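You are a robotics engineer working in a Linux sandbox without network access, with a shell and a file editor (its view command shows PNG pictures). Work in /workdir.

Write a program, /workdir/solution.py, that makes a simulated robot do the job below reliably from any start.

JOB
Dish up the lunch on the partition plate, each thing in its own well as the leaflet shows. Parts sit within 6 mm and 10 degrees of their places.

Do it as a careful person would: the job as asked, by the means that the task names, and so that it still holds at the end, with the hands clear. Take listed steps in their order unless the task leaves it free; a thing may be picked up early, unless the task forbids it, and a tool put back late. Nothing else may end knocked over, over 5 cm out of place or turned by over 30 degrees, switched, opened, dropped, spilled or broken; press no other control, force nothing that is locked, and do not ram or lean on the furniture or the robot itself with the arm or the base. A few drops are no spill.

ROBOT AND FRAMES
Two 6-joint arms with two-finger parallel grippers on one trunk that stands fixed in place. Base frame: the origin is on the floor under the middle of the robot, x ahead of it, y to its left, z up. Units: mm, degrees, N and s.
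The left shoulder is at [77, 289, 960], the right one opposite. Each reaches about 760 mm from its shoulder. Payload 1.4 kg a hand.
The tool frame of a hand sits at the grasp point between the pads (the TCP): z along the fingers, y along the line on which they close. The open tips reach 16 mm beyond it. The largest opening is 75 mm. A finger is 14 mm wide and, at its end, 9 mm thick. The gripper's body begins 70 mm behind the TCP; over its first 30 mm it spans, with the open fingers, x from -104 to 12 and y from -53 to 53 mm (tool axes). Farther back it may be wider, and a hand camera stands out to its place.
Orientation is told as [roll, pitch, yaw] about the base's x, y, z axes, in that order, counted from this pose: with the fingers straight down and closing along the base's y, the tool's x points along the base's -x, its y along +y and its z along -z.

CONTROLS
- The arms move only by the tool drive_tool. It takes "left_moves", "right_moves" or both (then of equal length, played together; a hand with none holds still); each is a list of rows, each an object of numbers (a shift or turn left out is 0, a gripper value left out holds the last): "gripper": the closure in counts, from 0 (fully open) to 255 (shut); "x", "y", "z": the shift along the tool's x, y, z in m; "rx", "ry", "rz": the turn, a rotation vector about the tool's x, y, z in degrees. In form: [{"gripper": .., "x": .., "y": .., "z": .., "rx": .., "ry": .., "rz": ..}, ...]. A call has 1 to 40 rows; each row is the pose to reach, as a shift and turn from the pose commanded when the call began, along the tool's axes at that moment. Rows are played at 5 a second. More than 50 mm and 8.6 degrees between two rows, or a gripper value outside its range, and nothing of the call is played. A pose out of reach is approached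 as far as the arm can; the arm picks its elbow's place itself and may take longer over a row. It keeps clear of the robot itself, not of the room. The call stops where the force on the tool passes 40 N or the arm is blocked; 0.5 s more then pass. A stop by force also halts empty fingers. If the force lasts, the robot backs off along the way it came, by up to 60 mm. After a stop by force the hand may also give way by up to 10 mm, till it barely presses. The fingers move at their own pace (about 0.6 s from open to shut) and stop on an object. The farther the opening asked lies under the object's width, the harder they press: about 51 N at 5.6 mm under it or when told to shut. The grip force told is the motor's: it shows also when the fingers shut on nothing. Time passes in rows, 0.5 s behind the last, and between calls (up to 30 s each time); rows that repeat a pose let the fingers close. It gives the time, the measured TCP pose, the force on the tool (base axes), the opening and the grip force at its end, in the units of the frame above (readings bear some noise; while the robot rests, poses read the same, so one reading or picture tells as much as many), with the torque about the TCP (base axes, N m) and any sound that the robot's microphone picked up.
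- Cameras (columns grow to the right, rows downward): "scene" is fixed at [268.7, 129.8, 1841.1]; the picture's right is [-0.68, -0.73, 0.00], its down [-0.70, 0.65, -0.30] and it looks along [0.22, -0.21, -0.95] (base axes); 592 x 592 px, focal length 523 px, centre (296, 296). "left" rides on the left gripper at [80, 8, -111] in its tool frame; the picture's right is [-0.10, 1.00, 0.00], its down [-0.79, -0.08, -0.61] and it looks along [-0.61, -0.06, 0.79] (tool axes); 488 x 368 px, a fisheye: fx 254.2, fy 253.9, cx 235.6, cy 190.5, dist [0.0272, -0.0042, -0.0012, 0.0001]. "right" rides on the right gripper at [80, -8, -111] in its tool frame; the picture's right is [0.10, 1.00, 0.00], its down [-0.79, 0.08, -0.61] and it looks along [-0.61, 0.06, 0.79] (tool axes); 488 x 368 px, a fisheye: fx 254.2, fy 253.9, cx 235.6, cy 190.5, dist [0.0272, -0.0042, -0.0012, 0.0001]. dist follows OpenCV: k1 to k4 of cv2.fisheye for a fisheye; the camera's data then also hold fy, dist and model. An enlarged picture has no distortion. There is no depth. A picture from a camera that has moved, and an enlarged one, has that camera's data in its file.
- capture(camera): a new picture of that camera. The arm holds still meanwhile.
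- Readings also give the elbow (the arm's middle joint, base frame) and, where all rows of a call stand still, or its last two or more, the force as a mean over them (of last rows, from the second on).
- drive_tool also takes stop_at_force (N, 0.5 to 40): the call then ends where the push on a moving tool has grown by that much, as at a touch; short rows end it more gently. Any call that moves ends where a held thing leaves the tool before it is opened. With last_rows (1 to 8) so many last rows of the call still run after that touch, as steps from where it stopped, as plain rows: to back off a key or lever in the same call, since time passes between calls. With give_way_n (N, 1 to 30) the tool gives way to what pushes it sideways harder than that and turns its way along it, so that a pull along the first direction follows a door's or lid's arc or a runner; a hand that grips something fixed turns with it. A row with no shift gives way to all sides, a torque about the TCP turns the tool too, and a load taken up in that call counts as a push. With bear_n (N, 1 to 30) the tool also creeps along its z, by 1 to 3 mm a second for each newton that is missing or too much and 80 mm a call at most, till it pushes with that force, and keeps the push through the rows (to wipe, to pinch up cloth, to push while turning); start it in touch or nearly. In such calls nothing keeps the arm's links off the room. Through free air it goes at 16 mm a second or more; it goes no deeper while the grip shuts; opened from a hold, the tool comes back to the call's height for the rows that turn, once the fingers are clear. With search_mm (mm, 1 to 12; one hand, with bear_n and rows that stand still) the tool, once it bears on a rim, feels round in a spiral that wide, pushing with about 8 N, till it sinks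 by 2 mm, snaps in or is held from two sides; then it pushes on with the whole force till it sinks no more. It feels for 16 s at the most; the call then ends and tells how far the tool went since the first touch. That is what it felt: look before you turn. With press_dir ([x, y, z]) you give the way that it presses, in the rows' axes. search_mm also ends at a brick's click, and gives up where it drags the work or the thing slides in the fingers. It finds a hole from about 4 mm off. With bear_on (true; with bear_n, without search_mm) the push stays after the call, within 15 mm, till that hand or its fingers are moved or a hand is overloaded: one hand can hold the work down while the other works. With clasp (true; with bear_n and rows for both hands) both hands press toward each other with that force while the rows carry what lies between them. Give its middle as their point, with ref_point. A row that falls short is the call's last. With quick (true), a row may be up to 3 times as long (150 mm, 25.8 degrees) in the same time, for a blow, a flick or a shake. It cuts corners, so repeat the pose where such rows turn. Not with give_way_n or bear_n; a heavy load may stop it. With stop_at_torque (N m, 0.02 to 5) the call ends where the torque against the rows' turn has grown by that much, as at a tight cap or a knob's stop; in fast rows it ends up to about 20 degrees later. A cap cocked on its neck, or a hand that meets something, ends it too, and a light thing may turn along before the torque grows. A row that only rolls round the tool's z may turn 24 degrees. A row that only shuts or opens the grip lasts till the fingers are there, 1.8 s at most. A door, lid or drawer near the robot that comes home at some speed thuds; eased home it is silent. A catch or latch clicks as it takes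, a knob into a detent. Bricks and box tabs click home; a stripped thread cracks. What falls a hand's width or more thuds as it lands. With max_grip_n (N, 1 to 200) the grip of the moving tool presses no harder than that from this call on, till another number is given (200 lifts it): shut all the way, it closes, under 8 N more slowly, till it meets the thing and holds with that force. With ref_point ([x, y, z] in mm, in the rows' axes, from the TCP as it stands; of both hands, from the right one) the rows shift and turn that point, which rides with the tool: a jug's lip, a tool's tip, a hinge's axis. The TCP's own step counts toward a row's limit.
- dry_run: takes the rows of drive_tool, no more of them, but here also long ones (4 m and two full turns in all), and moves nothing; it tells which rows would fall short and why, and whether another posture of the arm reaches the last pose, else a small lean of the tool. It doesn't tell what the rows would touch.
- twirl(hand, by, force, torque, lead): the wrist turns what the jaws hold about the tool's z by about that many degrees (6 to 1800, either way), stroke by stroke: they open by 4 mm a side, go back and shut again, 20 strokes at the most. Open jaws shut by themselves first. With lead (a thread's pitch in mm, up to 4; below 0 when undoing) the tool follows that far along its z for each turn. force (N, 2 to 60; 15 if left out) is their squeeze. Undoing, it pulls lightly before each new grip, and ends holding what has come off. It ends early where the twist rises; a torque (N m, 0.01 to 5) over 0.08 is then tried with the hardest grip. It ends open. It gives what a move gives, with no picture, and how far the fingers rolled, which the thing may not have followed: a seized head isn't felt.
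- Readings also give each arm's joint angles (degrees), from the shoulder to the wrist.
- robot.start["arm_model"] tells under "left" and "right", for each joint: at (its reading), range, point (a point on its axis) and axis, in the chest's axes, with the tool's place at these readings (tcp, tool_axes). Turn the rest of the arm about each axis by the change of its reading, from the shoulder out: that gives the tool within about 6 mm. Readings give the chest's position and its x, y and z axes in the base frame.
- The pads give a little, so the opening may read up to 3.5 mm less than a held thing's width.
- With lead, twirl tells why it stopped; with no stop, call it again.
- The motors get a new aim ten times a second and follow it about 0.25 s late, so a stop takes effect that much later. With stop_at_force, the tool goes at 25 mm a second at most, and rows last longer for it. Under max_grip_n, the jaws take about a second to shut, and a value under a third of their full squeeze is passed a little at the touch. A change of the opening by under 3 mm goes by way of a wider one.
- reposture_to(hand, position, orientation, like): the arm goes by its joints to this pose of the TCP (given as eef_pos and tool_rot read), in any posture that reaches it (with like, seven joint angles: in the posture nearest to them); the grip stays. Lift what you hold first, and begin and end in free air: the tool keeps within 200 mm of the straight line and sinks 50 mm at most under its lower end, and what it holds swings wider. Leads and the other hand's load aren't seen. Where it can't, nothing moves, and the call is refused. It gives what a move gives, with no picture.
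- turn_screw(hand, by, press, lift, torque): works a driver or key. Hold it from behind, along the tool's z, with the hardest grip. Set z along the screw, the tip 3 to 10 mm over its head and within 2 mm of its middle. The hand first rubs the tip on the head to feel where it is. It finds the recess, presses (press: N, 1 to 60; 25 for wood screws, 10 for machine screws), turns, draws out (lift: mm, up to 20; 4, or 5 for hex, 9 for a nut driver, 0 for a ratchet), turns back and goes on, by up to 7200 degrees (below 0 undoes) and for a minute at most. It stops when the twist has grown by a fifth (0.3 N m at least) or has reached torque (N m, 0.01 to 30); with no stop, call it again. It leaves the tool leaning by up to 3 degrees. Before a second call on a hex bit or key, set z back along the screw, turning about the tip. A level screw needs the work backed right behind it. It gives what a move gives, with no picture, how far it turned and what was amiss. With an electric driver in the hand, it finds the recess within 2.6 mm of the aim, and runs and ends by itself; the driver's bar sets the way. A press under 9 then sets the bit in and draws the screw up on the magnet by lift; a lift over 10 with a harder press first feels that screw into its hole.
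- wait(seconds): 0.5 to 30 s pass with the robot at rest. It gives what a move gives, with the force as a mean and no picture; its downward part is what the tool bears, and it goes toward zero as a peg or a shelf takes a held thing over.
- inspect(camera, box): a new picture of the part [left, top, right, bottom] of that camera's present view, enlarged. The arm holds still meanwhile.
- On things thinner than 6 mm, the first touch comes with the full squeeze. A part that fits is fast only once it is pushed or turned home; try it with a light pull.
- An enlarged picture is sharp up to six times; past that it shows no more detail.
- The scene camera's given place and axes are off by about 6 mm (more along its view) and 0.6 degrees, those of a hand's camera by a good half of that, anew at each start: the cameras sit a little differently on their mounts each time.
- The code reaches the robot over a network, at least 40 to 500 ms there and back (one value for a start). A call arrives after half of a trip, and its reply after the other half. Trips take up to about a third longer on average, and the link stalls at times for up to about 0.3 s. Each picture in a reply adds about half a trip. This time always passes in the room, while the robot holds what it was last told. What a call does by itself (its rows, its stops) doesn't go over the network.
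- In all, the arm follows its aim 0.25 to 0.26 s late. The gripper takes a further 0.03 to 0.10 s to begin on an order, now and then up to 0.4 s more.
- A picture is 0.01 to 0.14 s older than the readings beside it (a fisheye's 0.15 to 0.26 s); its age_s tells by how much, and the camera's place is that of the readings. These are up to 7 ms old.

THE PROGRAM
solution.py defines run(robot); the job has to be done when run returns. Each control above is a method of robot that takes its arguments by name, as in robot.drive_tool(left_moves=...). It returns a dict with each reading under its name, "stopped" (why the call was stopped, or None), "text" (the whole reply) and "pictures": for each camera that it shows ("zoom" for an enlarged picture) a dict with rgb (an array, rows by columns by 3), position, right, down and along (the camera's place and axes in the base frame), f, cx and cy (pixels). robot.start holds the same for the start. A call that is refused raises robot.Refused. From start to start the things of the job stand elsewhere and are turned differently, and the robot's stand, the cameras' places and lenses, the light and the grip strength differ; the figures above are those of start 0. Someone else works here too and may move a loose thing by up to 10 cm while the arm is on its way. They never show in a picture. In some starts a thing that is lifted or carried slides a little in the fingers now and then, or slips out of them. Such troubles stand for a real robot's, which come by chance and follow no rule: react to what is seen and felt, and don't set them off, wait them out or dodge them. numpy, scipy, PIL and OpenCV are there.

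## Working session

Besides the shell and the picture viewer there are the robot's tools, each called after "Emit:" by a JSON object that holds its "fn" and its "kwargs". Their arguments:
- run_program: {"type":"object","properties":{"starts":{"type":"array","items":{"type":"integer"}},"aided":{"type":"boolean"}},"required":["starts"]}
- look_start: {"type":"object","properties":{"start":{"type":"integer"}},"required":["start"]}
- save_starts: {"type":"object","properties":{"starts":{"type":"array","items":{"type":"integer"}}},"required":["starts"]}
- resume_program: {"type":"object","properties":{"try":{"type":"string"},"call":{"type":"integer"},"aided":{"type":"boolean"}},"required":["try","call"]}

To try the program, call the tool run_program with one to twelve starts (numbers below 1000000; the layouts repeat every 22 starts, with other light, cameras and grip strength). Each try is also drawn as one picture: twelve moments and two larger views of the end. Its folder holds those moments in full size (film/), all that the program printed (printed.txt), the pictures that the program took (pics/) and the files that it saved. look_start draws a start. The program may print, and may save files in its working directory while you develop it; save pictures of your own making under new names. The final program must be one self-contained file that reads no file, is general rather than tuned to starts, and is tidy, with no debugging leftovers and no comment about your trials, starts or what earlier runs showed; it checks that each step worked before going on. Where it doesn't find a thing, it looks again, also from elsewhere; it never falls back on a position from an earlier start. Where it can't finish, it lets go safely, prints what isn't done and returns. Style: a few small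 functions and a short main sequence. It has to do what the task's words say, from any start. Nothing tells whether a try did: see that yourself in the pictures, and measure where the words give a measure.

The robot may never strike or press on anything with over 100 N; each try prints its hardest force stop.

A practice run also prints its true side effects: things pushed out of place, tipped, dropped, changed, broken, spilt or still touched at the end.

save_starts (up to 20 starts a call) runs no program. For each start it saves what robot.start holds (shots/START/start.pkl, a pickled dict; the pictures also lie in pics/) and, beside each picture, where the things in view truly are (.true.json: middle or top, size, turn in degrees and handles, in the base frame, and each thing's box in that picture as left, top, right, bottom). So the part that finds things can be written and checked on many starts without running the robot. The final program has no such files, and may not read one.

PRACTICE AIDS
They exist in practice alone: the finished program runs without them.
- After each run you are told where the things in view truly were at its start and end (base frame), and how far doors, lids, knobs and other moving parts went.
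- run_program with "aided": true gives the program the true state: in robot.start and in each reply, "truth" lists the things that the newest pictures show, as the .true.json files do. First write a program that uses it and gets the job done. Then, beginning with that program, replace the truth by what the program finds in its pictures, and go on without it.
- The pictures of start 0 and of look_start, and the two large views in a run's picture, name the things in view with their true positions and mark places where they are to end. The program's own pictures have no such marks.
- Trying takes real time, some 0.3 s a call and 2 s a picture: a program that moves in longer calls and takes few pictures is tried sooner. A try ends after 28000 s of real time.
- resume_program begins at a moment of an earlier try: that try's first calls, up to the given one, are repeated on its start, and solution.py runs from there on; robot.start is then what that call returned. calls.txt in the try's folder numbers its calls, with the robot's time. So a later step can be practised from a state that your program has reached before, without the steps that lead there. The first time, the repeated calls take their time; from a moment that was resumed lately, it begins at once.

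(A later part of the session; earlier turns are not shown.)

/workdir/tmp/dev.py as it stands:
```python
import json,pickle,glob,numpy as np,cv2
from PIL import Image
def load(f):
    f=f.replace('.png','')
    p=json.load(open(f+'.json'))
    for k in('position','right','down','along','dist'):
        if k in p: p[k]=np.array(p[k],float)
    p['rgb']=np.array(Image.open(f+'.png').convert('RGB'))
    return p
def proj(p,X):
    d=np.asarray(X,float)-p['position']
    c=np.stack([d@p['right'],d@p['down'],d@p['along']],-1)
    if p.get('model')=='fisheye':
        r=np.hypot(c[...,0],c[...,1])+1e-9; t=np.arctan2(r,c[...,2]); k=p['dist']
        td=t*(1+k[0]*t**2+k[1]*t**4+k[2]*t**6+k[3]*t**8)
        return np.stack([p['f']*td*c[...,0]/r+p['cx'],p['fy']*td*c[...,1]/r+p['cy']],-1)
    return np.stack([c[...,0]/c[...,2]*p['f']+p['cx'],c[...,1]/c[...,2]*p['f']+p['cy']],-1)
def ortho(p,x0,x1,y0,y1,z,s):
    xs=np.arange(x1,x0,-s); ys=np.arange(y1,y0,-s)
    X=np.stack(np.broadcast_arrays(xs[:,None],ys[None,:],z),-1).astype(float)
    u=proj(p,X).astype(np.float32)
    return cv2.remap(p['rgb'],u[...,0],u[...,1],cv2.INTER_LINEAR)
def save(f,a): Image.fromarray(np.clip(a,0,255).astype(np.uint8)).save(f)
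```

```bash
cd /workdir && cat tmp/fitp.py && cat tmp/cal.py && cat tmp/truth.py && ls exp tmp runs
```

```text
import sys; sys.path.insert(0,'tmp'); sys.path.insert(0,'exp')
from dev import *
from core0 import *
from scipy.ndimage import map_coordinates,gaussian_filter
from scipy.optimize import least_squares
W=np.array([(99.5,144,28),(99.5,72,28),(99.5,0,28),(99.5,-72,28),(99.5,-144,28),(25,135,31.8),(-50,135,31.8),(25,-135,29.5),(-50,-135,29.5),(-112,135,18),(-112,-135,18),(-12.5,0,52.7)])
def model(W=W):
    P=[];N=[];I=[]
    for i,(x,y,r) in enumerate(W):
        a=np.linspace(0,2*np.pi,int(r*1.0),endpoint=False); n=np.stack([np.cos(a),np.sin(a),0*a],1)
        P.append([x,y,0]+r*n);N.append(n);I+=[i]*len(a)
    for k,(ax,sg) in enumerate([(0,1),(0,-1),(1,1),(1,-1)]):
        h=[135,180]; t=np.arange(-h[1-ax]+25,h[1-ax]-24,8.); p=np.zeros((len(t),3)); p[:,ax]=sg*h[ax]; p[:,1-ax]=t
        n=np.zeros_like(p); n[:,ax]=-sg; P.append(p);N.append(n);I+=[12+k]*len(t)
    return np.vstack(P),np.vstack(N),np.array(I)
MP,MN,MI=model()
def camT(p):
    T=np.eye(4); R=np.stack([p['right'],p['down'],p['along']],1); T[:3,:3]=Rot.from_matrix(R).as_matrix(); T[:3,3]=p['position']; return T
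def pr(p,C):
    q=dict(p,position=np.zeros(3),right=np.eye(3)[0],down=np.eye(3)[1],along=np.eye(3)[2]); return proj(q,C)
def ex(v):
    T=np.eye(4); T[:3,:3]=Rot.from_rotvec(v[3:],degrees=True).as_matrix(); T[:3,3]=v[:3]; return T
def app(T,P): return P@T[:3,:3].T+T[:3,3]
def fit(p,X,mask):
    g=gaussian_filter(np.log(p['rgb'].astype(float)[...,1:].mean(2)+15),0.8)
    S=lambda u:map_coordinates(g,[u[...,1]-.5,u[...,0]-.5],order=1,mode='nearest')
    M=lambda u:map_coordinates(mask,[u[...,1],u[...,0]],order=0)>0
    piv=np.eye(4); piv[2,3]=137
    def geo(X):
        u=pr(p,app(X,MP)); t=pr(p,app(X,MP+np.cross([0,0,1],MN)*.1))-u; n=np.stack([t[:,1],-t[:,0]],1); n/=np.linalg.norm(n,axis=1)[:,None]
        n*=np.sign(((pr(p,app(X,MP+MN*.1))-u)*n).sum(1))[:,None]
        return u,n,M(u)&(app(X,MP)[:,2]>20)
    def score(X):
        u,n,ok=geo(X); d=S(u+1.2*n)-S(u-1.2*n); return np.clip(d[ok],-.02,.06).sum()/.06,ok.sum()
    def icp(X,ranges):
        for R in ranges:
            u,n,ok=geo(X); k=np.arange(-R,R+.1,.5)
            v=S(u[:,None]+k[None,:,None]*n[:,None]); d=np.gradient(v,axis=1)*2
            w=np.clip(d,0,None)**.5*np.exp(-.5*(k/R*1.2)**2); i=np.clip(w.argmax(1),1,len(k)-2); j=np.arange(len(i))
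            den=d[j,i-1]-2*d[j,i]+d[j,i+1]; off=k[i]+.5*np.clip(.5*(d[j,i-1]-d[j,i+1])/np.where(den<-1e-9,den,-1),-1,1)
            ok&=d[j,i]>.008
            tgt=u+off[:,None]*n
            f=lambda v:((pr(p,app(piv@ex(v)@np.linalg.inv(piv)@X,MP[ok]))-tgt[ok])*n[ok]).sum(1)
            s=least_squares(f,np.zeros(6),loss='cauchy',f_scale=max(R/6,.4),max_nfev=8); X=piv@ex(s.x)@np.linalg.inv(piv)@X
        return X,(ok,tgt,n,f(s.x))
    best=None; rng=np.random.default_rng(0)
    for t in range(8):
        X1,o=icp(piv@ex(rng.normal(size=6)*[5,5,5,2,2,2]*(t>0))@np.linalg.inv(piv)@X,[16,12,8,5,3,2,2])
        sc,n=score(X1)
        if best is None or sc>best[0]: best=(sc,n,X1,o)
        if best[0]/best[1]>.75: break
    return best
if __name__=='__main__':
  for run in sys.argv[1:]:
    D=pickle.load(open(run+'/log.pkl','rb')); pl=[t for t in D['truth'] if 'plate' in t['name']][0]
    PT=ex(np.r_[pl['centre'][:2],764,0,0,pl['yaw']+90]); ims=[]
    for h in BASE:
        L=[e for e in D['log'] if e['hand']==h]
        mx=np.percentile([e['pic']['rgb'].max(2) for e in L],60,axis=0)
        mask=cv2.erode((mx>85).astype(np.uint8),np.ones((7,7)),borderValue=0); mask[290:,100:400]=0
        for e in L:
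            p=e['pic']; C=camT(p); sc,n,X,o=fit(p,np.linalg.inv(C)@PT,mask)
            Ct=PT@np.linalg.inv(X); T=pose(e['r'][h+'_eef_pos'],e['r'][h+'_tool_rot']); Tt=Ct@np.linalg.inv(C)@T
            e['X']=X;e['q']=sc/n;e['n']=n;e['obs']=o;e['Tt']=Tt;e['T']=T
            print(h[0],'%.2f %d rms %.2f'%(sc/n,n,np.median(abs(o[3]))),'dp',np.round(Tt[:3,3]-T[:3,3],1),'drot',np.round(Rot.from_matrix(Tt[:3,:3]@T[:3,:3].T).as_rotvec(degrees=True),1),'tool',np.round(Rot.from_matrix(T[:3,:3].T@Tt[:3,:3]).as_rotvec(degrees=True),1),np.round(e['r'][h+'_joint angles']).astype(int))
    pickle.dump(D,open('tmp/fit_'+run.split('/')[-1]+'.pkl','wb'))
from fitp import *
np.set_printoptions(suppress=True,linewidth=200,precision=2)
def axes(hand,T):
    q,d=ik(hand,T); az,sh,el,_,_,_=np.radians(q)
    rad=np.array([np.cos(az),np.sin(az),0]); side=np.array([-np.sin(az),np.cos(az),0]); up=np.array([0,0,1.])
    z=T[:3,2]; w=T[:3,3]-44*T[:3,0]-166.4*z; lean=np.arctan2(z@rad,-z[2])
    s=BASE[hand]+20*rad; e=s+264*(rad*np.sin(sh)+up*np.cos(sh)); j4=w-73.9*(rad*np.sin(lean)-up*np.cos(lean))
    return [(BASE[hand],up),(s,side),(e,side),(j4,side),(w,rad*np.cos(lean)+up*np.sin(lean)),(w,z)]
def jac(hand,T):
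    return np.array([np.r_[np.cross(a,T[:3,3]-p)*np.pi/180,a] for p,a in axes(hand,T)]).T
for f in sys.argv[1:]:
  D=pickle.load(open(f,'rb'))
  for h in BASE:
    L=[e for e in D['log'] if e['hand']==h and e['q']>.85 and e['n']>200]
    for name in ['joints+mount','+grav','+back']:
        A=[];b=[]
        prev=None
        for e in L:
            T,Tt=e['T'],e['Tt']; J=jac(h,T); R=T[:3,:3]
            M=np.zeros((6,6)); M[:3,:3]=R; M[3:,3:]=R
            c=R@np.array([80,0,-111]); M[:3,3:]=np.cross(R.T,-c).T*np.pi/180
            cols=[J,M]
            ax=axes(h,T)
            if name!='joints+mount':
                ms=[(0,None),(1.5,(ax[1][0]+ax[2][0])/2),(1.,(ax[2][0]+ax[3][0])/2),(.5,ax[3][0]),(.4,ax[4][0]),(.7,T[:3,3]-44*R[:,0]-90*R[:,2])]
                tau=np.array([sum(m*np.cross(p-ax[i][0],[0,0,-9.81e-3])@ax[i][1] for m,p in ms[max(i,1):]) for i in range(6)])
                e['tau']=tau
                cols.append((J*tau)[:,1:5])
            if name=='+back':
                i=[k for k,x in enumerate(D['log']) if x is e][0]; pe=D['log'][i-1]
                dq=np.sign(ik(h,T)[0]-ik(h,pe['T'])[0]) if pe['hand']==h else np.zeros(6)
                dq[3]*=-1;dq[5]*=-1
                cols.append(J*dq)
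            A.append(np.hstack(cols)); b.append(np.r_[Tt[:3,3]-T[:3,3],Rot.from_matrix(Tt[:3,:3]@R.T).as_rotvec(degrees=True)])
        A=np.array(A);b=np.array(b); w=np.array([1,1,1,4,4,4.])
        n=A.shape[2]; pr_=np.r_[[3]*6,[4]*3,[.4]*3,[1]*(n-12)]
        x=np.linalg.lstsq(np.vstack([(A*w[:,None]).reshape(-1,n),np.diag(.7/pr_)]),np.r_[(b*w).ravel(),np.zeros(n)],rcond=None)[0]
        r=b-A@x
        print(f[-12:-4],h,name,len(L),'rms',r.std(0),'\n    ',x)
import json
for s in range(20):
    T={}
    for c in ['scene','left','right']:
        for t in json.load(open(f'shots/{s}/pics/000_{c}.true.json'))['things']:
            T[(t['name'],tuple(t['centre']))]=t
    print('---',s,len(T))
    print('; '.join(f"{k[0][:8]} {int(t['centre'][0])},{int(t['centre'][1])},{int(t['foot_top_z'][0])}"+(f" y{t['yaw']:.0f}" if k[0][:3] in('par','blu','sma') else '')+(f" t{t['tilt']}" if t['tilt'] else '') for k,t in sorted(T.items())))
exp:
core0.py
e1.py
e2.py
e3.py
e4.py
e5.py

runs:
002_start1
003_start16
004_start16
005_start10
005_start13
006_start16
006_start8
007_start13
008_start0
008_start11
008_start2
008_start6
008_start7
008_start9
009_start0
010_start0

tmp:
a.png
b.png
cal.py
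dev.py
fit_006_start16.pkl
fit_006_start8.pkl
fitp.py
g.py
m0.png
m12.png
m18.png
m6.png
mont.py
mz.py
o.py
o.txt
pl.py
tri.py
truth.py
```

```bash
cd /workdir && python3 tmp/truth.py; cat shots/0/pics/000_scene.true.json | head -c 3000
```

```text
--- 0 16
blue-han 586,-354,750 y173; cashew c 641,-443,750; curd cup 434,361,750; dal cup 540,367,750; greens c 551,239,750; jaggery  417,-409,750; jaggery  544,-275,750; partitio 543,-30,750 y-90; rasam cu 419,220,750; rice bow 719,346,750; sesame b 425,-483,740; sesame b 481,-334,750; small tu 784,233,731 y-43 t85; spice po 639,-279,750; vadai 392,-297,750; vadai 528,-444,750
--- 1 16
blue-han 553,-233,750 y-90; cashew c 483,-284,750; curd cup 237,450,750; dal cup 352,459,750; greens c 244,259,750; jaggery  264,-335,750; jaggery  333,-163,750; partitio 395,43,750 y176; rasam cu 258,352,750; rice bow 591,380,736 t11; sesame b 274,-243,750; sesame b 345,-300,750; small tu 567,266,750 y-4; spice po 477,-185,750; vadai 240,-177,750; vadai 403,-321,750
--- 2 16
blue-han 605,-290,750 y-90; cashew c 542,-408,750; curd cup 408,388,750; dal cup 520,260,750; greens c 430,280,750; jaggery  299,-383,750; jaggery  441,-242,750; partitio 440,20,750 y-90; rasam cu 310,311,750; rice bow 655,371,735 t9; sesame b 363,-334,750; sesame b 613,-184,750; small tu 684,177,733 y84 t85; spice po 521,-298,750; vadai 273,-277,735 t19; vadai 447,-378,750
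--- 3 16
blue-han 608,-235,750 y-90; cashew c 565,-369,734 t17; curd cup 442,343,750; dal cup 433,457,750; greens c 663,282,740; jaggery  443,-169,750; jaggery  531,-284,750; partitio 443,76,750 y-90; rasam cu 279,356,733 t25; rice bow 564,430,750; sesame b 376,-169,750; sesame b 550,-150,750; small tu 705,242,727 y-79 t85; spice po 335,-265,750; vadai 274,-194,737 t18; vadai 442,-332,750
--- 4 16
blue-han 655,-240,750 y-90; cashew c 618,-354,750; curd cup 325,446,733 t25; dal cup 451,413,750; greens c 551,391,750; jaggery  408,-375,739 t16; jaggery  490,-175,750; partitio 490,70,750 y-90; rasam cu 323,306,733 t23; rice bow 675,373,750; sesame b 319,-262,740; sesame b 465,-242,750; small tu 738,203,740 y74; spice po 591,-168,750; vadai 324,-190,734 t21; vadai 490,-310,750
--- 5 16
blue-han 555,-190,750 y-90; cashew c 478,-269,750; curd cup 268,442,750; dal cup 358,525,750; greens c 394,418,750; jaggery  222,-266,737 t17; jaggery  396,-169,750; partitio 390,120,750 y-90; rasam cu 222,356,734 t21; rice bow 529,458,750; sesame b 216,-99,740; sesame b 309,-120,750; small tu 643,303,728 y-69 t85; spice po 488,-159,750; vadai 236,-190,750; vadai 326,-245,750
--- 6 16
blue-han 551,-386,750 y83; cashew c 485,-340,750; curd cup 272,419,750; dal cup 398,373,750; greens c 434,253,750; jaggery  297,-399,750; jaggery  405,-323,750; partitio 390,20,750 y-90; rasam cu 219,260,734 t19; rice bow 622,295,738 t7; sesame b 219,-262,740; sesame b 294,-317,750; small tu 653,77,722 y-87 t85; spice po 507,-255,750; vadai 355,-210,750; vadai 445,-427,736 t16
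--- 7 16
blue-han 555,-240,750 y-90; cashew c 397,-351,750; curd cup 385,439,750; dal cup 542,319,750; greens c 401,313,750; jaggery  314,-323,750; jaggery  390,-175,750; partitio 390,70,750 y-90; rasam cu 264,338,750; rice bow 510,425,750; sesame b 210,-223,740; sesame b 465,-265,750; small tu 567,215,750 y178; spice po 485,-180,750; vadai 310,-220,750; vadai 502,-374,738 t18
--- 8 16
blue-han 565,-253,750 y-81; cashew c 479,-427,736 t16; curd cup 284,422,750; dal cup 380,390,750; greens c 388,306,750; jaggery  249,-387,750; jaggery  345,-390,750; partitio 390,20,750 y-90; rasam cu 238,279,750; rice bow 558,384,750; sesame b 319,-303,750; sesame b 401,-242,750; small tu 544,250,750 y163; spice po 485,-230,750; vadai 320,-215,750; vadai 464,-324,750
--- 9 16
blue-han 558,-339,750 y-89; cashew c 407,-379,750; curd cup 251,334,750; dal cup 523,120,750; greens c 513,217,750; jaggery  247,-425,750; jaggery  392,-276,750; partitio 402,-88,750 y178; rasam cu 280,154,750; rice bow 505,326,750; sesame b 222,-344,740; sesame b 331,-424,750; small tu 649,89,740 y-171; spice po 487,-280,750; vadai 292,-277,750; vadai 407,-474,736 t18
--- 10 16
blue-han 655,-240,750 y-90; cashew c 585,-290,750; curd cup 380,458,750; dal cup 541,469,750; greens c 493,298,750; jaggery  398,-340,750; jaggery  514,-180,750; partitio 490,70,750 y-90; rasam cu 369,320,750; rice bow 684,437,750; sesame b 440,-248,750; sesame b 595,-214,750; small tu 730,119,728 y49 t85; spice po 630,-374,737 t18; vadai 321,-171,735 t19; vadai 502,-340,750
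--- 11 16
blue-han 557,-256,750 y-101; cashew c 485,-290,750; curd cup 242,438,750; dal cup 400,432,750; greens c 635,184,740; jaggery  340,-363,734 t26; jaggery  390,-175,750; partitio 390,70,750 y-90; rasam cu 374,308,750; rice bow 510,425,750; sesame b 259,-313,750; sesame b 568,-58,750; small tu 540,292,750 y2; spice po 475,-191,750; vadai 228,-205,734 t24; vadai 445,-373,735 t18
--- 12 16
blue-han 564,-232,750 y-98; cashew c 514,-416,735 t26; curd cup 273,414,750; dal cup 370,367,750; greens c 416,251,750; jaggery  290,-360,750; jaggery  390,-225,750; partitio 390,20,750 y-90; rasam cu 239,297,750; rice bow 510,375,750; sesame b 368,-433,740; sesame b 471,-336,750; small tu 630,209,740 y106; spice po 485,-230,750; vadai 225,-233,737 t21; vadai 404,-297,750
--- 13 16
blue-han 555,-340,750 y-90; cashew c 544,-458,750; curd cup 269,321,750; dal cup 622,93,740; greens c 375,349,750; jaggery  268,-434,750; jaggery  370,-269,750; partitio 390,-30,750 y-90; rasam cu 290,230,750; rice bow 525,341,750; sesame b 449,-373,750; sesame b 460,-459,750; small tu 408,266,750 y-6; spice po 485,-280,750; vadai 250,-261,750; vadai 361,-441,750
--- 14 16
blue-han 661,-338,750 y-89; cashew c 590,-467,733 t23; curd cup 374,363,750; dal cup 476,340,750; greens c 499,235,750; jaggery  405,-472,736 t19; jaggery  528,-254,750; partitio 491,-30,750 y-89; rasam cu 367,223,750; rice bow 588,345,750; sesame b 358,-339,750; sesame b 489,-363,750; small tu 717,285,740 y160; spice po 584,-368,750; vadai 395,-267,750; vadai 479,-438,750
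--- 15 16
blue-han 518,-278,750 y-161; cashew c 484,-187,750; curd cup 304,471,750; dal cup 399,458,750; greens c 314,347,750; jaggery  262,-353,750; jaggery  390,-175,750; partitio 390,70,750 y-90; rasam cu 220,331,737 t20; rice bow 523,445,750; sesame b 242,-231,750; sesame b 316,-179,750; small tu 490,324,750 y-121; spice po 516,-372,736 t20; vadai 246,-161,750; vadai 373,-331,750
--- 16 16
blue-han 605,-340,750 y-90; cashew c 520,-419,750; curd cup 375,378,750; dal cup 448,345,750; greens c 395,269,750; jaggery  333,-452,750; jaggery  398,-262,750; partitio 440,-30,750 y-90; rasam cu 273,243,733 t23; rice bow 667,230,736 t8; sesame b 269,-207,740; sesame b 421,-482,740; small tu 668,61,740 y-178; spice po 479,-270,750; vadai 297,-320,750; vadai 413,-404,750
--- 17 16
blue-han 675,-283,750 y-85; cashew c 578,-408,750; curd cup 352,366,750; dal cup 459,316,750; greens c 530,214,750; jaggery  390,-410,750; jaggery  467,-315,750; partitio 490,-30,750 y-90; rasam cu 321,238,733 t21; rice bow 673,296,750; sesame b 314,-403,740; sesame b 520,-485,740; small tu 739,147,740 y14; spice po 591,-293,750; vadai 370,-289,750; vadai 490,-410,750
--- 18 16
blue-han 605,-190,750 y-90; cashew c 503,-229,750; curd cup 422,436,750; dal cup 543,363,750; greens c 660,323,740; jaggery  301,-299,750; jaggery  440,-125,750; partitio 440,120,750 y-90; rasam cu 384,345,750; rice bow 560,475,750; sesame b 259,-102,740; sesame b 408,-236,750; small tu 684,212,725 y-92 t85; spice po 516,-122,750; vadai 332,-212,750; vadai 539,-318,736 t23
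--- 19 16
blue-han 572,-373,750 y95; cashew c 458,-303,750; curd cup 221,380,734 t21; dal cup 326,425,750; greens c 393,287,750; jaggery  390,-225,750; jaggery  496,-416,736 t23; partitio 390,20,750 y-90; rasam cu 290,280,750; rice bow 508,366,750; sesame b 307,-210,750; sesame b 411,-437,740; small tu 659,220,724 y102 t86; spice po 485,-230,750; vadai 246,-235,750; vadai 258,-303,750
{"time_s": 0.0, "things": [{"name": "partition plate", "centre": [543.0, -30.0, 757.0], "size": [360.0, 270.0, 14.0], "yaw": -90.0, "tilt": 0, "foot_top_z": [750.0, 764.0], "box": [156, 218, 359, 394]}, {"name": "dal cup", "centre": [540.0, 367.0, 769.0], "size": [57.0, 56.0, 38.0], "yaw": 5.0, "tilt": 0, "foot_top_z": [750.0, 788.0], "box": [93, 428, 125, 458]}, {"name": "rasam cup", "centre": [419.0, 220.0, 769.0], "size": [57.0, 56.0, 38.0], "yaw": 176.0, "tilt": 0, "foot_top_z": [750.0, 788.0], "box": [191, 420, 221, 450]}, {"name": "greens cup", "centre": [551.0, 239.0, 769.0], "size": [57.0, 56.0, 38.0], "yaw": -99.0, "tilt": 0, "foot_top_z": [750.0, 788.0], "box": [141, 378, 171, 407]}, {"name": "curd cup", "centre": [434.0, 361.0, 769.0], "size": [57.0, 56.0, 38.0], "yaw": -113.0, "tilt": 0, "foot_top_z": [750.0, 788.0], "box": [130, 466, 161, 498]}, {"name": "small tumbler", "centre": [784.0, 233.0, 766.0], "size": [58.0, 57.0, 75.0], "yaw": -43.0, "tilt": 85, "foot_top_z": [731.0, 800.0], "box": [68, 291, 111, 331]}, {"name": "rice bowl", "centre": [719.0, 346.0, 771.0], "size": [116.0, 113.0, 42.0], "yaw": -173.0, "tilt": 0, "foot_top_z": [750.0, 792.0], "box": [32, 340, 92, 398]}, {"name": "spice powder cup", "centre": [639.0, -279.0, 763.0], "size": [58.0, 57.0, 26.0], "yaw": -90.0, "tilt": 0, "foot_top_z": [750.0, 776.0], "box": [298, 193, 323, 219]}, {"name": "cashew cup", "centre":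 [641.0, -443.0, 763.0], "size": [58.0, 57.0, 26.0], "yaw": 130.0, "tilt": 0, "foot_top_z": [750.0, 776.0], "box": [348, 150, 373, 175]}, {"name": "vadai", "centre": [392.0, -297.0, 759.0], "size": [54.0, 51.0, 19.0], "yaw": 2.0, "tilt": 0, "foot_top_z": [750.0, 769.0], "box": [382, 265, 406, 288]}, {"name": "jaggery cake", "centre": [417.0, -409.0, 758.0], "size": [54.0, 54.0, 16.0], "yaw": -114.0, "tilt": 0, "foot_top_z": [750.0, 766.0], "box": [408, 225, 433, 248]}, {"name": "sesame ball", "centre": [425.0, -483.0, 756.0], "size": [34.0, 34.0, 32.0], "yaw": -62.0, "tilt": 0, "foot_top_z": [740.0, 772.0], "box": [432, 208, 447, 222]}, {"name": "vadai", "centre": [528.0, -444.0, 759.0], "size": [54.0, 51.0, 19.0], "yaw": 88.0, "tilt": 0, "foot_top_z": [750.0, 769.0], "box": [383, 184, 406, 206]}, {"name": "jaggery cake", "centre": [544.0, -275.0, 758.0], "size": [54.0, 54.0, 16.0], "yaw": -90.0, "tilt": 0, "foot_top_z": [750.0, 766.0], "box": [326, 226, 350, 249]}, {"name": "sesame ball", "centre": [481.0, -334.0, 766.0], "size": [34.0, 34.0, 32.0], "yaw": -97.0, "tilt": 0, "foot_top_z": [750.0, 782.0], "box": [370, 231, 385, 246]}, {"name": "blue-handled spoon", "centre": [586.0, -354.0, 757.0], "size": [128.0, 28.0, 15.0], "yaw": 173.0, "tilt": 0, "foot_top_z": [750.0, 765.0], "box": [331, 183, 369, 226]}]}
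```

View /workdir/start0/pics/000_scene.png

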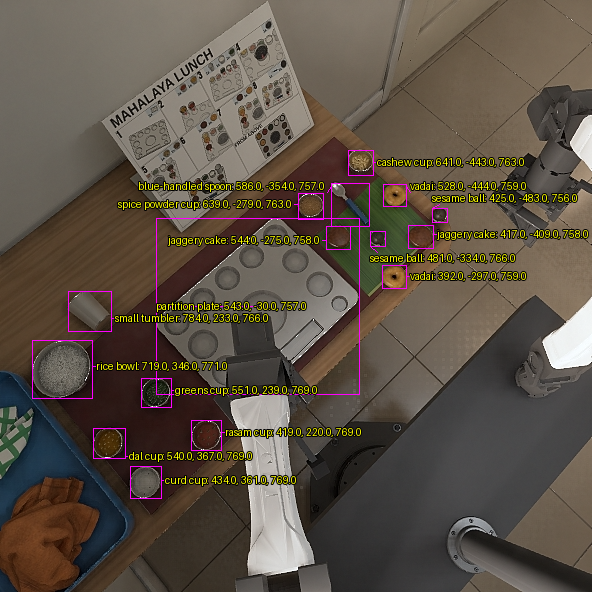

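```bash
cd /workdir && cat > tmp/sv.py <<'E'
import sys; sys.path.insert(0,'tmp')
from dev import *
for s in (0,2,7,9,6,11):
    D=pickle.load(open(f'runs/008_start{s}/log.pkl','rb'))
    L=[e for e in D['log'] if e['tag']=='survey']
    ims=[e['pic']['rgb'] for h in ('left','right') for e in L if e['hand']==h]
    print(s,len(ims),[(e['hand'][0],e['tag'],e.get('thing')) for e in D['log']][:3])
    save(f'tmp/sv{s}.png',np.vstack([np.hstack(ims[i:i+3]) for i in range(0,12,3)]))
E
python3 tmp/sv.py
```

```text
0 12 [('l', 'survey', None), ('l', 'survey', None), ('l', 'survey', None)]
2 12 [('l', 'survey', None), ('l', 'survey', None), ('l', 'survey', None)]
7 12 [('l', 'survey', None), ('l', 'survey', None), ('l', 'survey', None)]
9 12 [('l', 'survey', None), ('l', 'survey', None), ('l', 'survey', None)]
6 12 [('l', 'survey', None), ('l', 'survey', None), ('l', 'survey', None)]
11 12 [('l', 'survey', None), ('l', 'survey', None), ('l', 'survey', None)]
```

View /workdir/tmp/sv2.png

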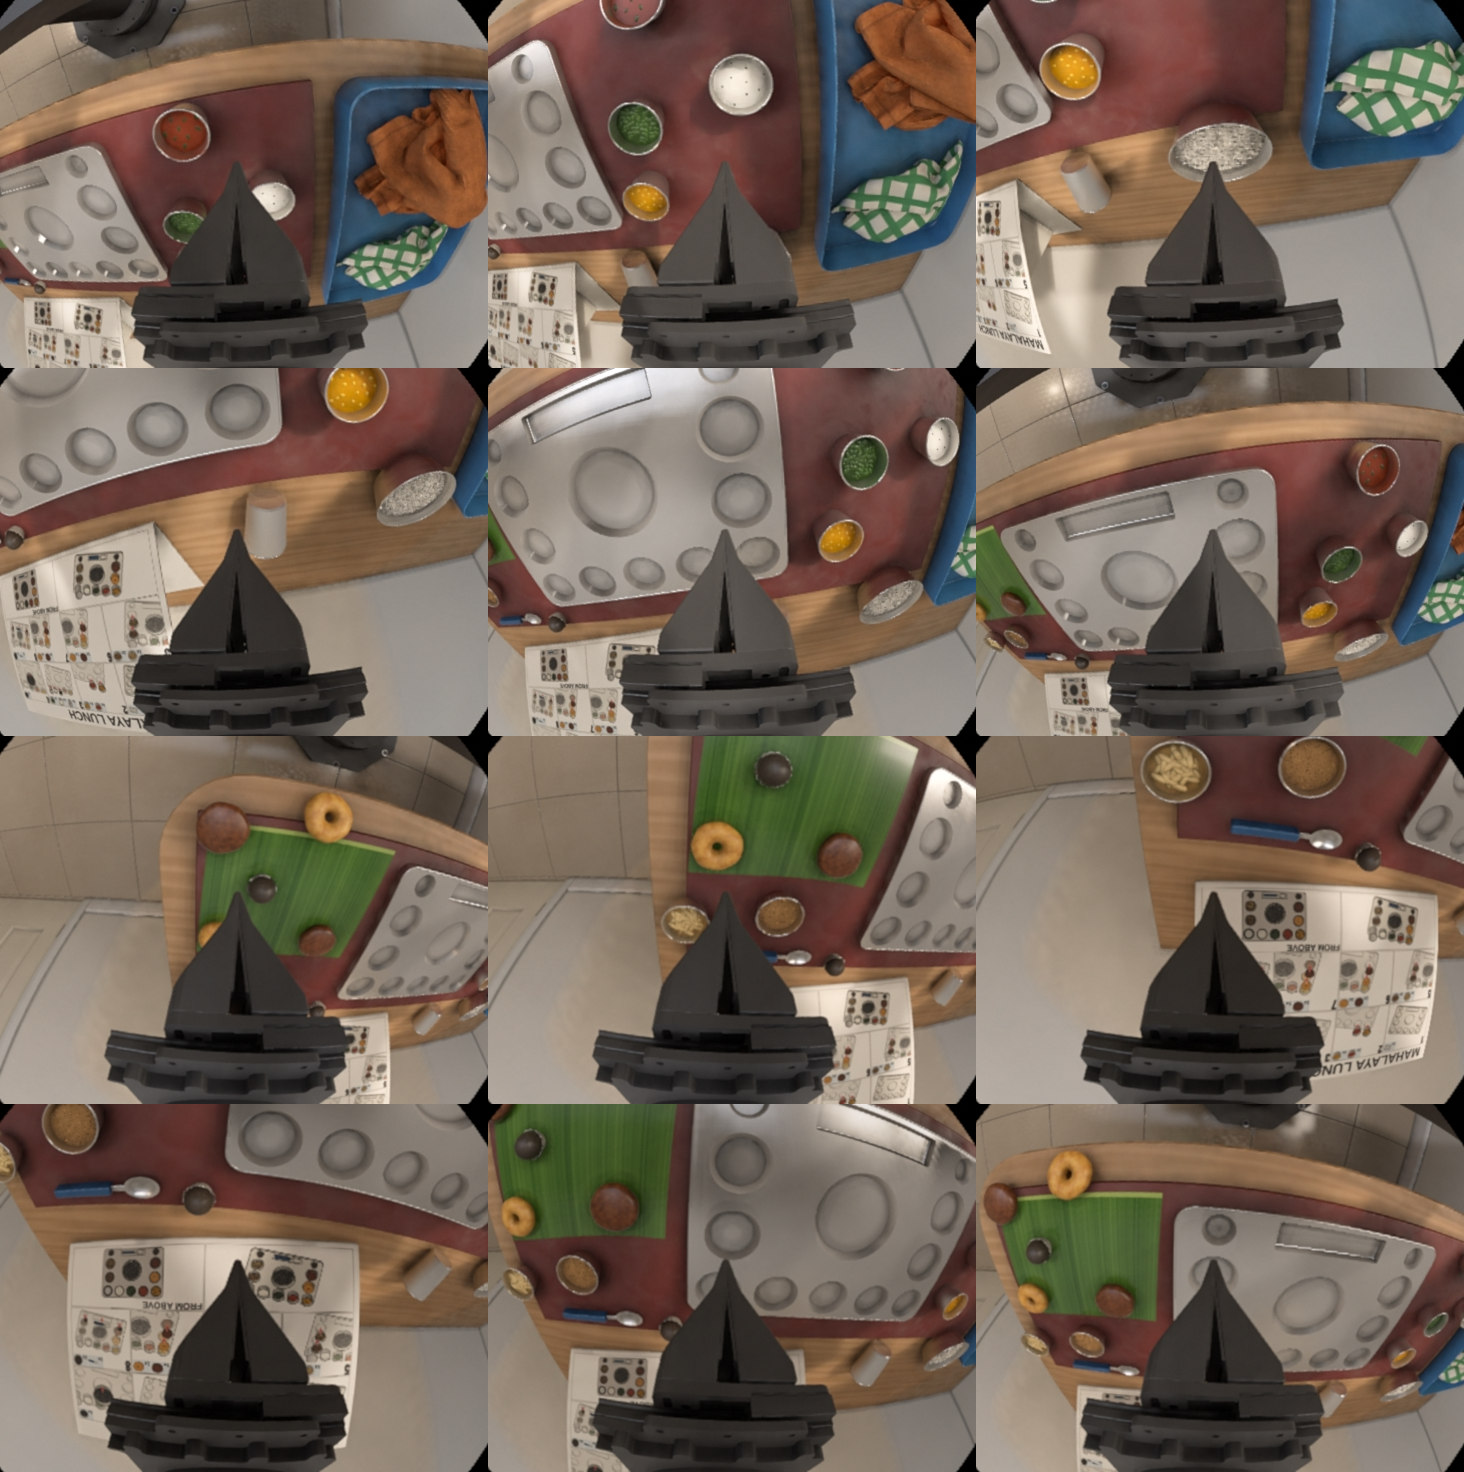

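```bash
cd /workdir && cat > tmp/hv.py <<'E'
import sys; sys.path.insert(0,'tmp')
from dev import *
for s in (0,2,7,9,6,11):
    D=pickle.load(open(f'runs/008_start{s}/log.pkl','rb'))
    L=[e for e in D['log'] if e['tag']=='hover']
    ims=[e['pic']['rgb'] for e in L]
    print(s,len(ims),[(e['thing']['name'][:5] if isinstance(e['thing'],dict) else e['thing']) for e in L][:30])
    ims=[cv2.resize(i,(366,276),interpolation=cv2.INTER_AREA) for i in ims]
    while len(ims)%5: ims.append(ims[0]*0)
    save(f'tmp/hv{s}.png',np.vstack([np.hstack(ims[i:i+5]) for i in range(0,len(ims),5)]))
E
python3 tmp/hv.py; cat exp/e4.py
```

```text
0 30 ['dal c', 'dal c', 'rasam', 'rasam', 'green', 'green', 'curd ', 'curd ', 'small', 'small', 'rice ', 'rice ', 'spice', 'spice', 'cashe', 'cashe', 'vadai', 'vadai', 'jagge', 'jagge', 'sesam', 'sesam', 'vadai', 'vadai', 'jagge', 'jagge', 'sesam', 'sesam', 'blue-', 'blue-']
2 30 ['dal c', 'dal c', 'rasam', 'rasam', 'green', 'green', 'curd ', 'curd ', 'small', 'small', 'rice ', 'rice ', 'spice', 'spice', 'cashe', 'cashe', 'vadai', 'vadai', 'jagge', 'jagge', 'sesam', 'sesam', 'vadai', 'vadai', 'jagge', 'jagge', 'sesam', 'sesam', 'blue-', 'blue-']
7 30 ['dal c', 'dal c', 'rasam', 'rasam', 'green', 'green', 'curd ', 'curd ', 'small', 'small', 'rice ', 'rice ', 'spice', 'spice', 'cashe', 'cashe', 'vadai', 'vadai', 'jagge', 'jagge', 'sesam', 'sesam', 'vadai', 'vadai', 'jagge', 'jagge', 'sesam', 'sesam', 'blue-', 'blue-']
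9 30 ['dal c', 'dal c', 'rasam', 'rasam', 'green', 'green', 'curd ', 'curd ', 'small', 'small', 'rice ', 'rice ', 'spice', 'spice', 'cashe', 'cashe', 'vadai', 'vadai', 'jagge', 'jagge', 'sesam', 'sesam', 'vadai', 'vadai', 'jagge', 'jagge', 'sesam', 'sesam', 'blue-', 'blue-']
6 30 ['dal c', 'dal c', 'rasam', 'rasam', 'green', 'green', 'curd ', 'curd ', 'small', 'small', 'rice ', 'rice ', 'spice', 'spice', 'cashe', 'cashe', 'vadai', 'vadai', 'jagge', 'jagge', 'sesam', 'sesam', 'vadai', 'vadai', 'jagge', 'jagge', 'sesam', 'sesam', 'blue-', 'blue-']
11 30 ['dal c', 'dal c', 'rasam', 'rasam', 'green', 'green', 'curd ', 'curd ', 'small', 'small', 'rice ', 'rice ', 'spice', 'spice', 'cashe', 'cashe', 'vadai', 'vadai', 'jagge', 'jagge', 'sesam', 'sesam', 'vadai', 'vadai', 'jagge', 'jagge', 'sesam', 'sesam', 'blue-', 'blue-']
def run(robot):
    np.set_printoptions(suppress=True,linewidth=200,precision=1)
    for h,s in (('right',-1),('left',1)):
        a=Arm(robot,h); a.r=robot.wait(seconds=.5)
        a.move(pose([300,s*230,900],[0,0,0]))
        def show(tag,r,G): print(h[0],tag,r['clock'],np.array(r[h+'_eef_pos'])-G[:3,3],r[h+'_joint angles'],r[h+'_contact_force'],r[h+'_torque'],r['stopped'])
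        for step in (40,15):
            for G in (pose([461,s*76,867],[0,0,-s*29]),pose([300,s*130,900],[0,0,0]),pose([535,s*275,874],[0,-5,0]),pose([300,s*130,900],[0,0,0])):
                print(ik(h,G))
                show('move',a.move(G,step=step),G)
                for i in range(3):
                    a.r=robot.wait(seconds=.5); show('  wait',a.r,G)
        a.move(pose([250,s*380,960],[0,0,0]))
        break
    print('\n'*3000)
```

View /workdir/tmp/hv11.png

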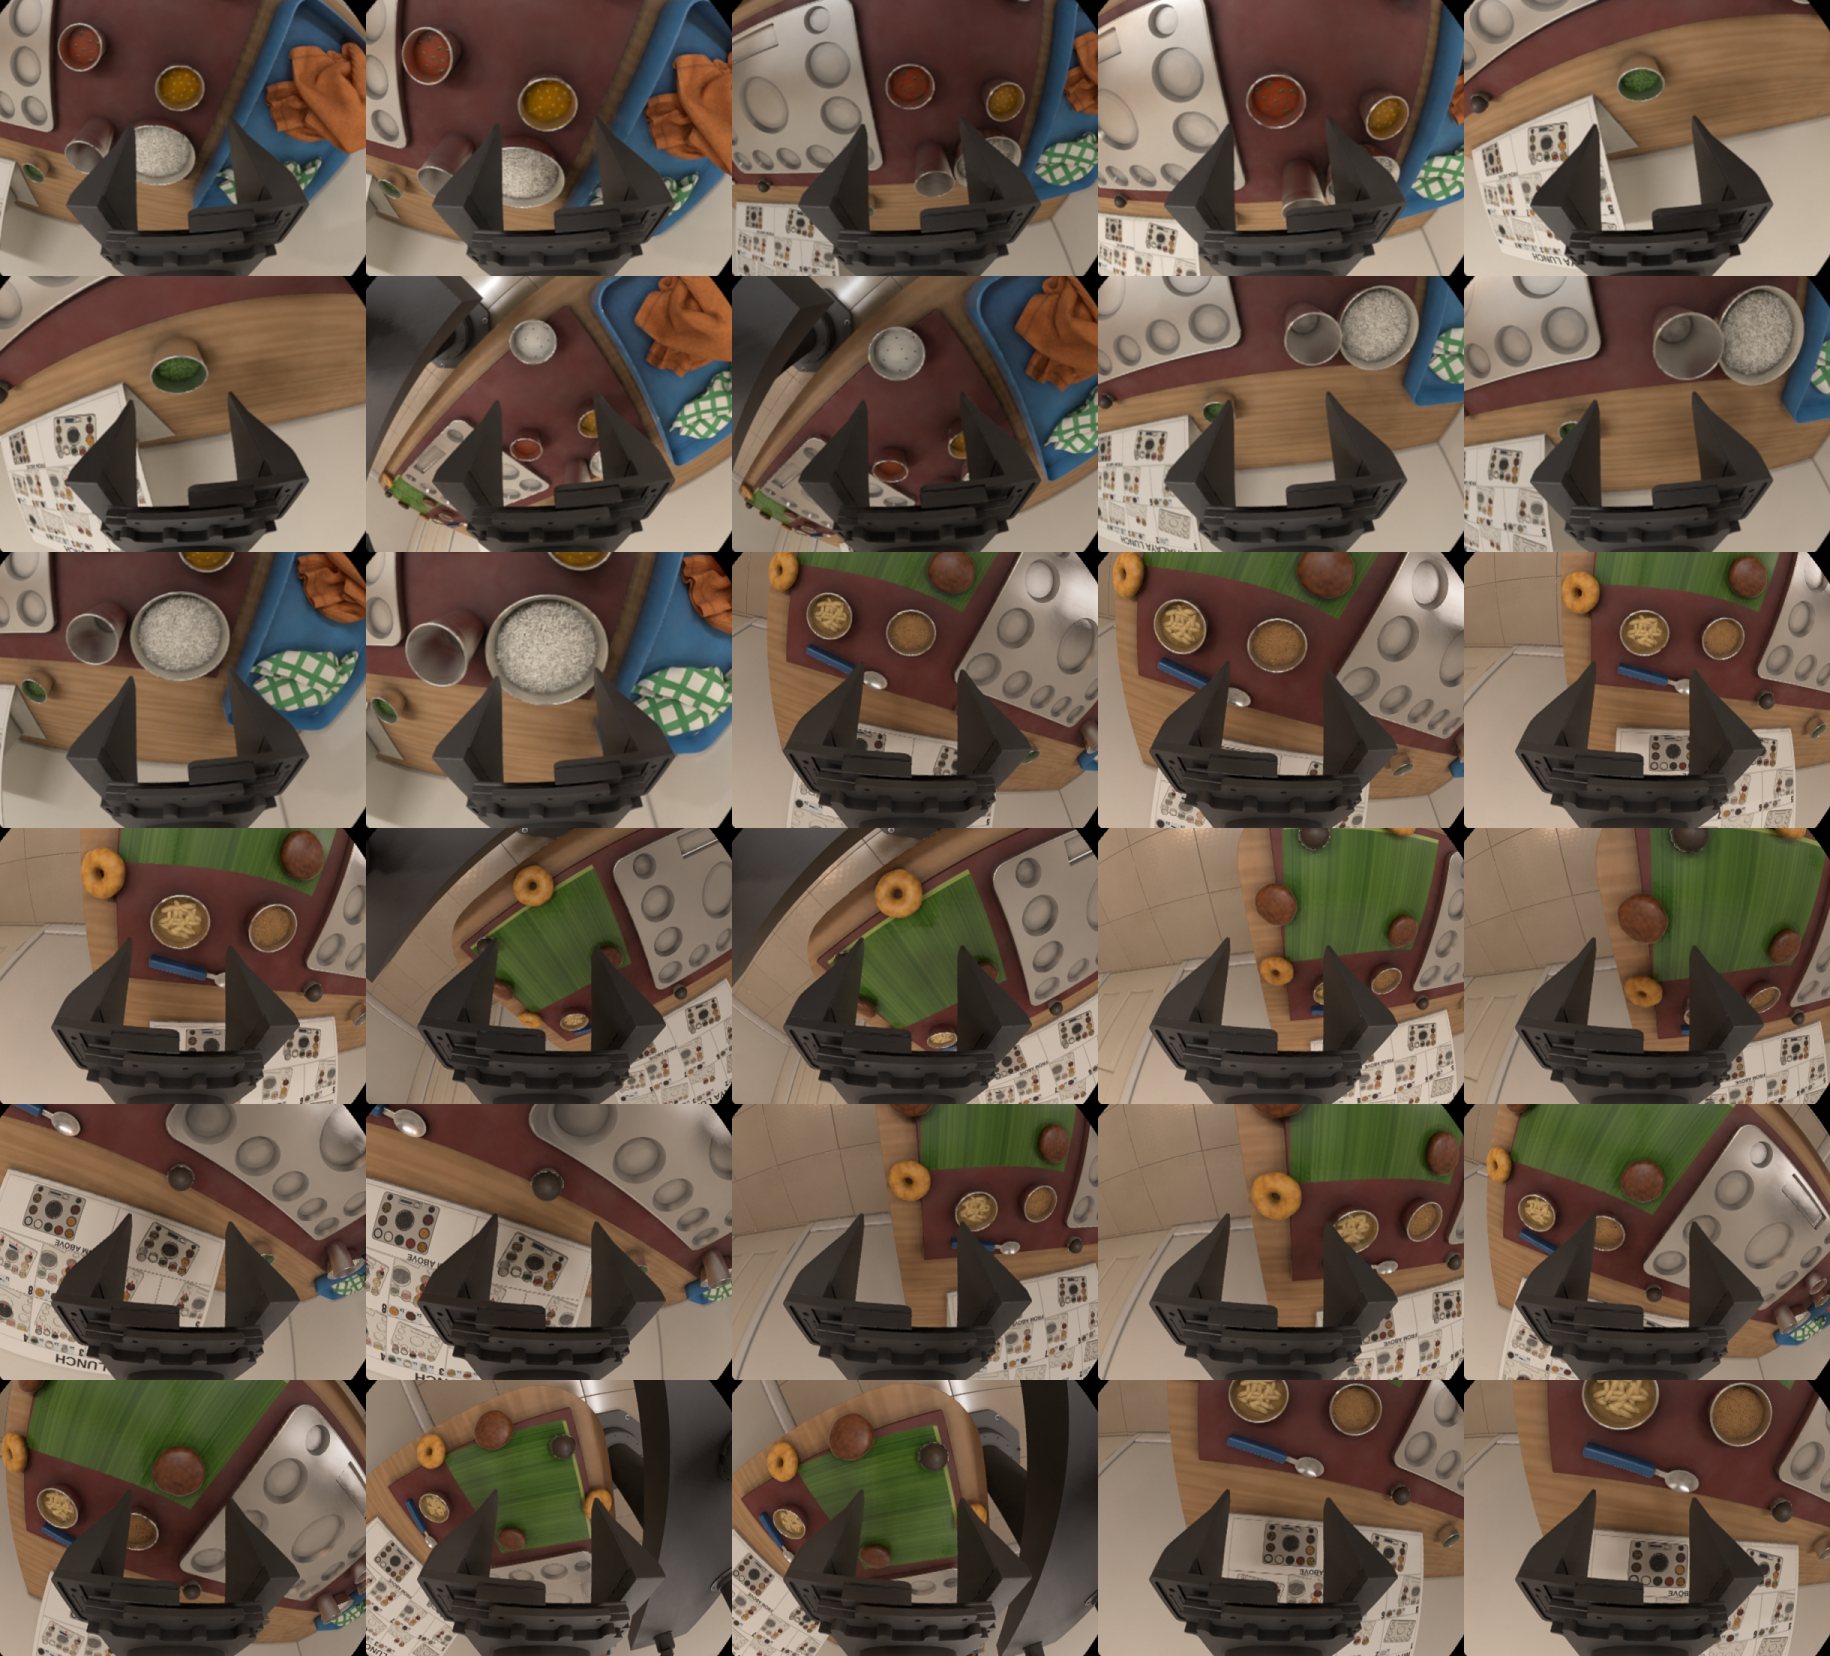

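```bash
cd /workdir && cat > tmp/cr.py <<'E'
import sys; sys.path.insert(0,'tmp')
from dev import *
S=pickle.load(open('shots/0/start.pkl','rb'))
print(S.keys()); print([(j['at'],j['range']) for j in S['arm_model']['left']['joints']] if 'joints' in S['arm_model']['left'] else S['arm_model']['left'])
print([(j['at'],j['range']) for j in S['arm_model']['right']['joints']] if 'joints' in S['arm_model']['right'] else '')
print({tuple(pickle.load(open(f'shots/{s}/start.pkl','rb'))['chest position']) for s in range(20)})
print({k:v for k,v in S['pictures']['left'].items() if k!='rgb'})
rows=[]
for s in (2,7,9,6,11):
    D=pickle.load(open(f'runs/008_start{s}/log.pkl','rb'))
    L=[e for e in D['log'] if e['tag']=='hover'][1::2]
    ims=[]
    for e in L:
        t=e['thing']; c=[x for x in e['truth'] if x['name']==t['name']]
        if not c: ims.append(np.zeros((200,200,3))); continue
        c=min(c,key=lambda x:np.linalg.norm(np.array(x['centre'])-t['centre']))
        b=c['box']; u=((b[0]+b[2])/2,(b[1]+b[3])/2); w=max(b[2]-b[0],b[3]-b[1])*.62
        k=100/w
        ims.append(cv2.warpAffine(e['pic']['rgb'],np.array([[k,0,100-k*u[0]],[0,k,100-k*u[1]]]),(200,200),flags=cv2.INTER_CUBIC))
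    rows.append(np.hstack([ims[i] for i in (0,1,2,3,4,6,7,8,9,10)]))
save('tmp/a.png',np.vstack(rows))
E
python3 tmp/cr.py
```

```text
dict_keys(['stopped', 'text', 'clock', 'left_eef_pos', 'left_tool_rot', 'left_contact_force', 'left_torque', 'left_grip_width', 'left_grasp_force', 'left_joint angles', 'left_elbow', 'right_eef_pos', 'right_tool_rot', 'right_contact_force', 'right_torque', 'right_grip_width', 'right_grasp_force', 'right_joint angles', 'right_elbow', 'chest position', 'chest axes', 'pictures', 'arm_model'])
{'at': [34.03, 21.08, 0.0, 82.33, 76.38, 89.75, 33.94], 'range': [[-148.0, 173.0], [-88.0, 118.0], [0.0, 0.0], [2.0, 175.0], [-88.0, 88.0], [2.0, 178.0], [-118.0, 118.0]], 'point': [[60.0, 300.0, -40.9], [76.6, 288.8, 0.0], [76.6, 288.8, 0.0], [155.2, 235.7, 246.3], [364.3, 94.5, 247.9], [397.3, 72.3, 174.1], [364.5, 94.2, 138.6]], 'axis': [[0.0, 0.0, -1.0], [0.5596, 0.8288, 0.0], [0.0, 0.0, 0.0], [0.5596, 0.8288, 0.0], [0.5596, 0.8288, 0.0], [0.8287, -0.5596, 0.0037], [-0.0007, 0.0057, 1.0]], 'slides': [False, False, False, False, False, False, False], 'tcp': [320.6, 93.5, 7.6], 'tool_axes': [[-1.0, 0.0015, -0.0007], [0.0015, 1.0, -0.0057], [0.0007, -0.0057, -1.0]]}

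{(-0.1, -0.0, 960.2), (0.0, -0.0, 960.2), (0.1, 0.2, 959.9), (-0.3, 0.0, 960.2), (-0.1, 0.0, 960.1), (-0.0, -0.1, 959.8), (0.1, 0.0, 959.9), (0.1, 0.1, 960.0), (-0.0, -0.1, 960.0), (-0.2, -0.0, 959.9), (0.2, -0.2, 960.0), (0.1, -0.0, 960.1), (0.1, 0.1, 960.1), (0.0, -0.1, 960.1), (0.0, 0.0, 960.1), (0.0, -0.1, 960.2), (-0.1, -0.1, 960.0)}
{'position': array([ 240.1,  103.2, 1077.5]), 'right': array([ 0.0993,  0.9951, -0.0068]), 'down': array([ 0.7873, -0.0744,  0.6121]), 'along': array([ 0.6085, -0.0661, -0.7908]), 'f': 254.2, 'cx': 235.6, 'cy': 190.5, 'fy': 253.9, 'dist': array([ 0.0272, -0.0042, -0.0012,  0.0001]), 'model': 'fisheye', 'age_s': 0.24}Traceback (most recent call last):
  File "/workdir/tmp/cr.py", line 17, in <module>
    b=c['box']; u=((b[0]+b[2])/2,(b[1]+b[3])/2); w=max(b[2]-b[0],b[3]-b[1])*.62
      ~^^^^^^^
KeyError: 'box'
```

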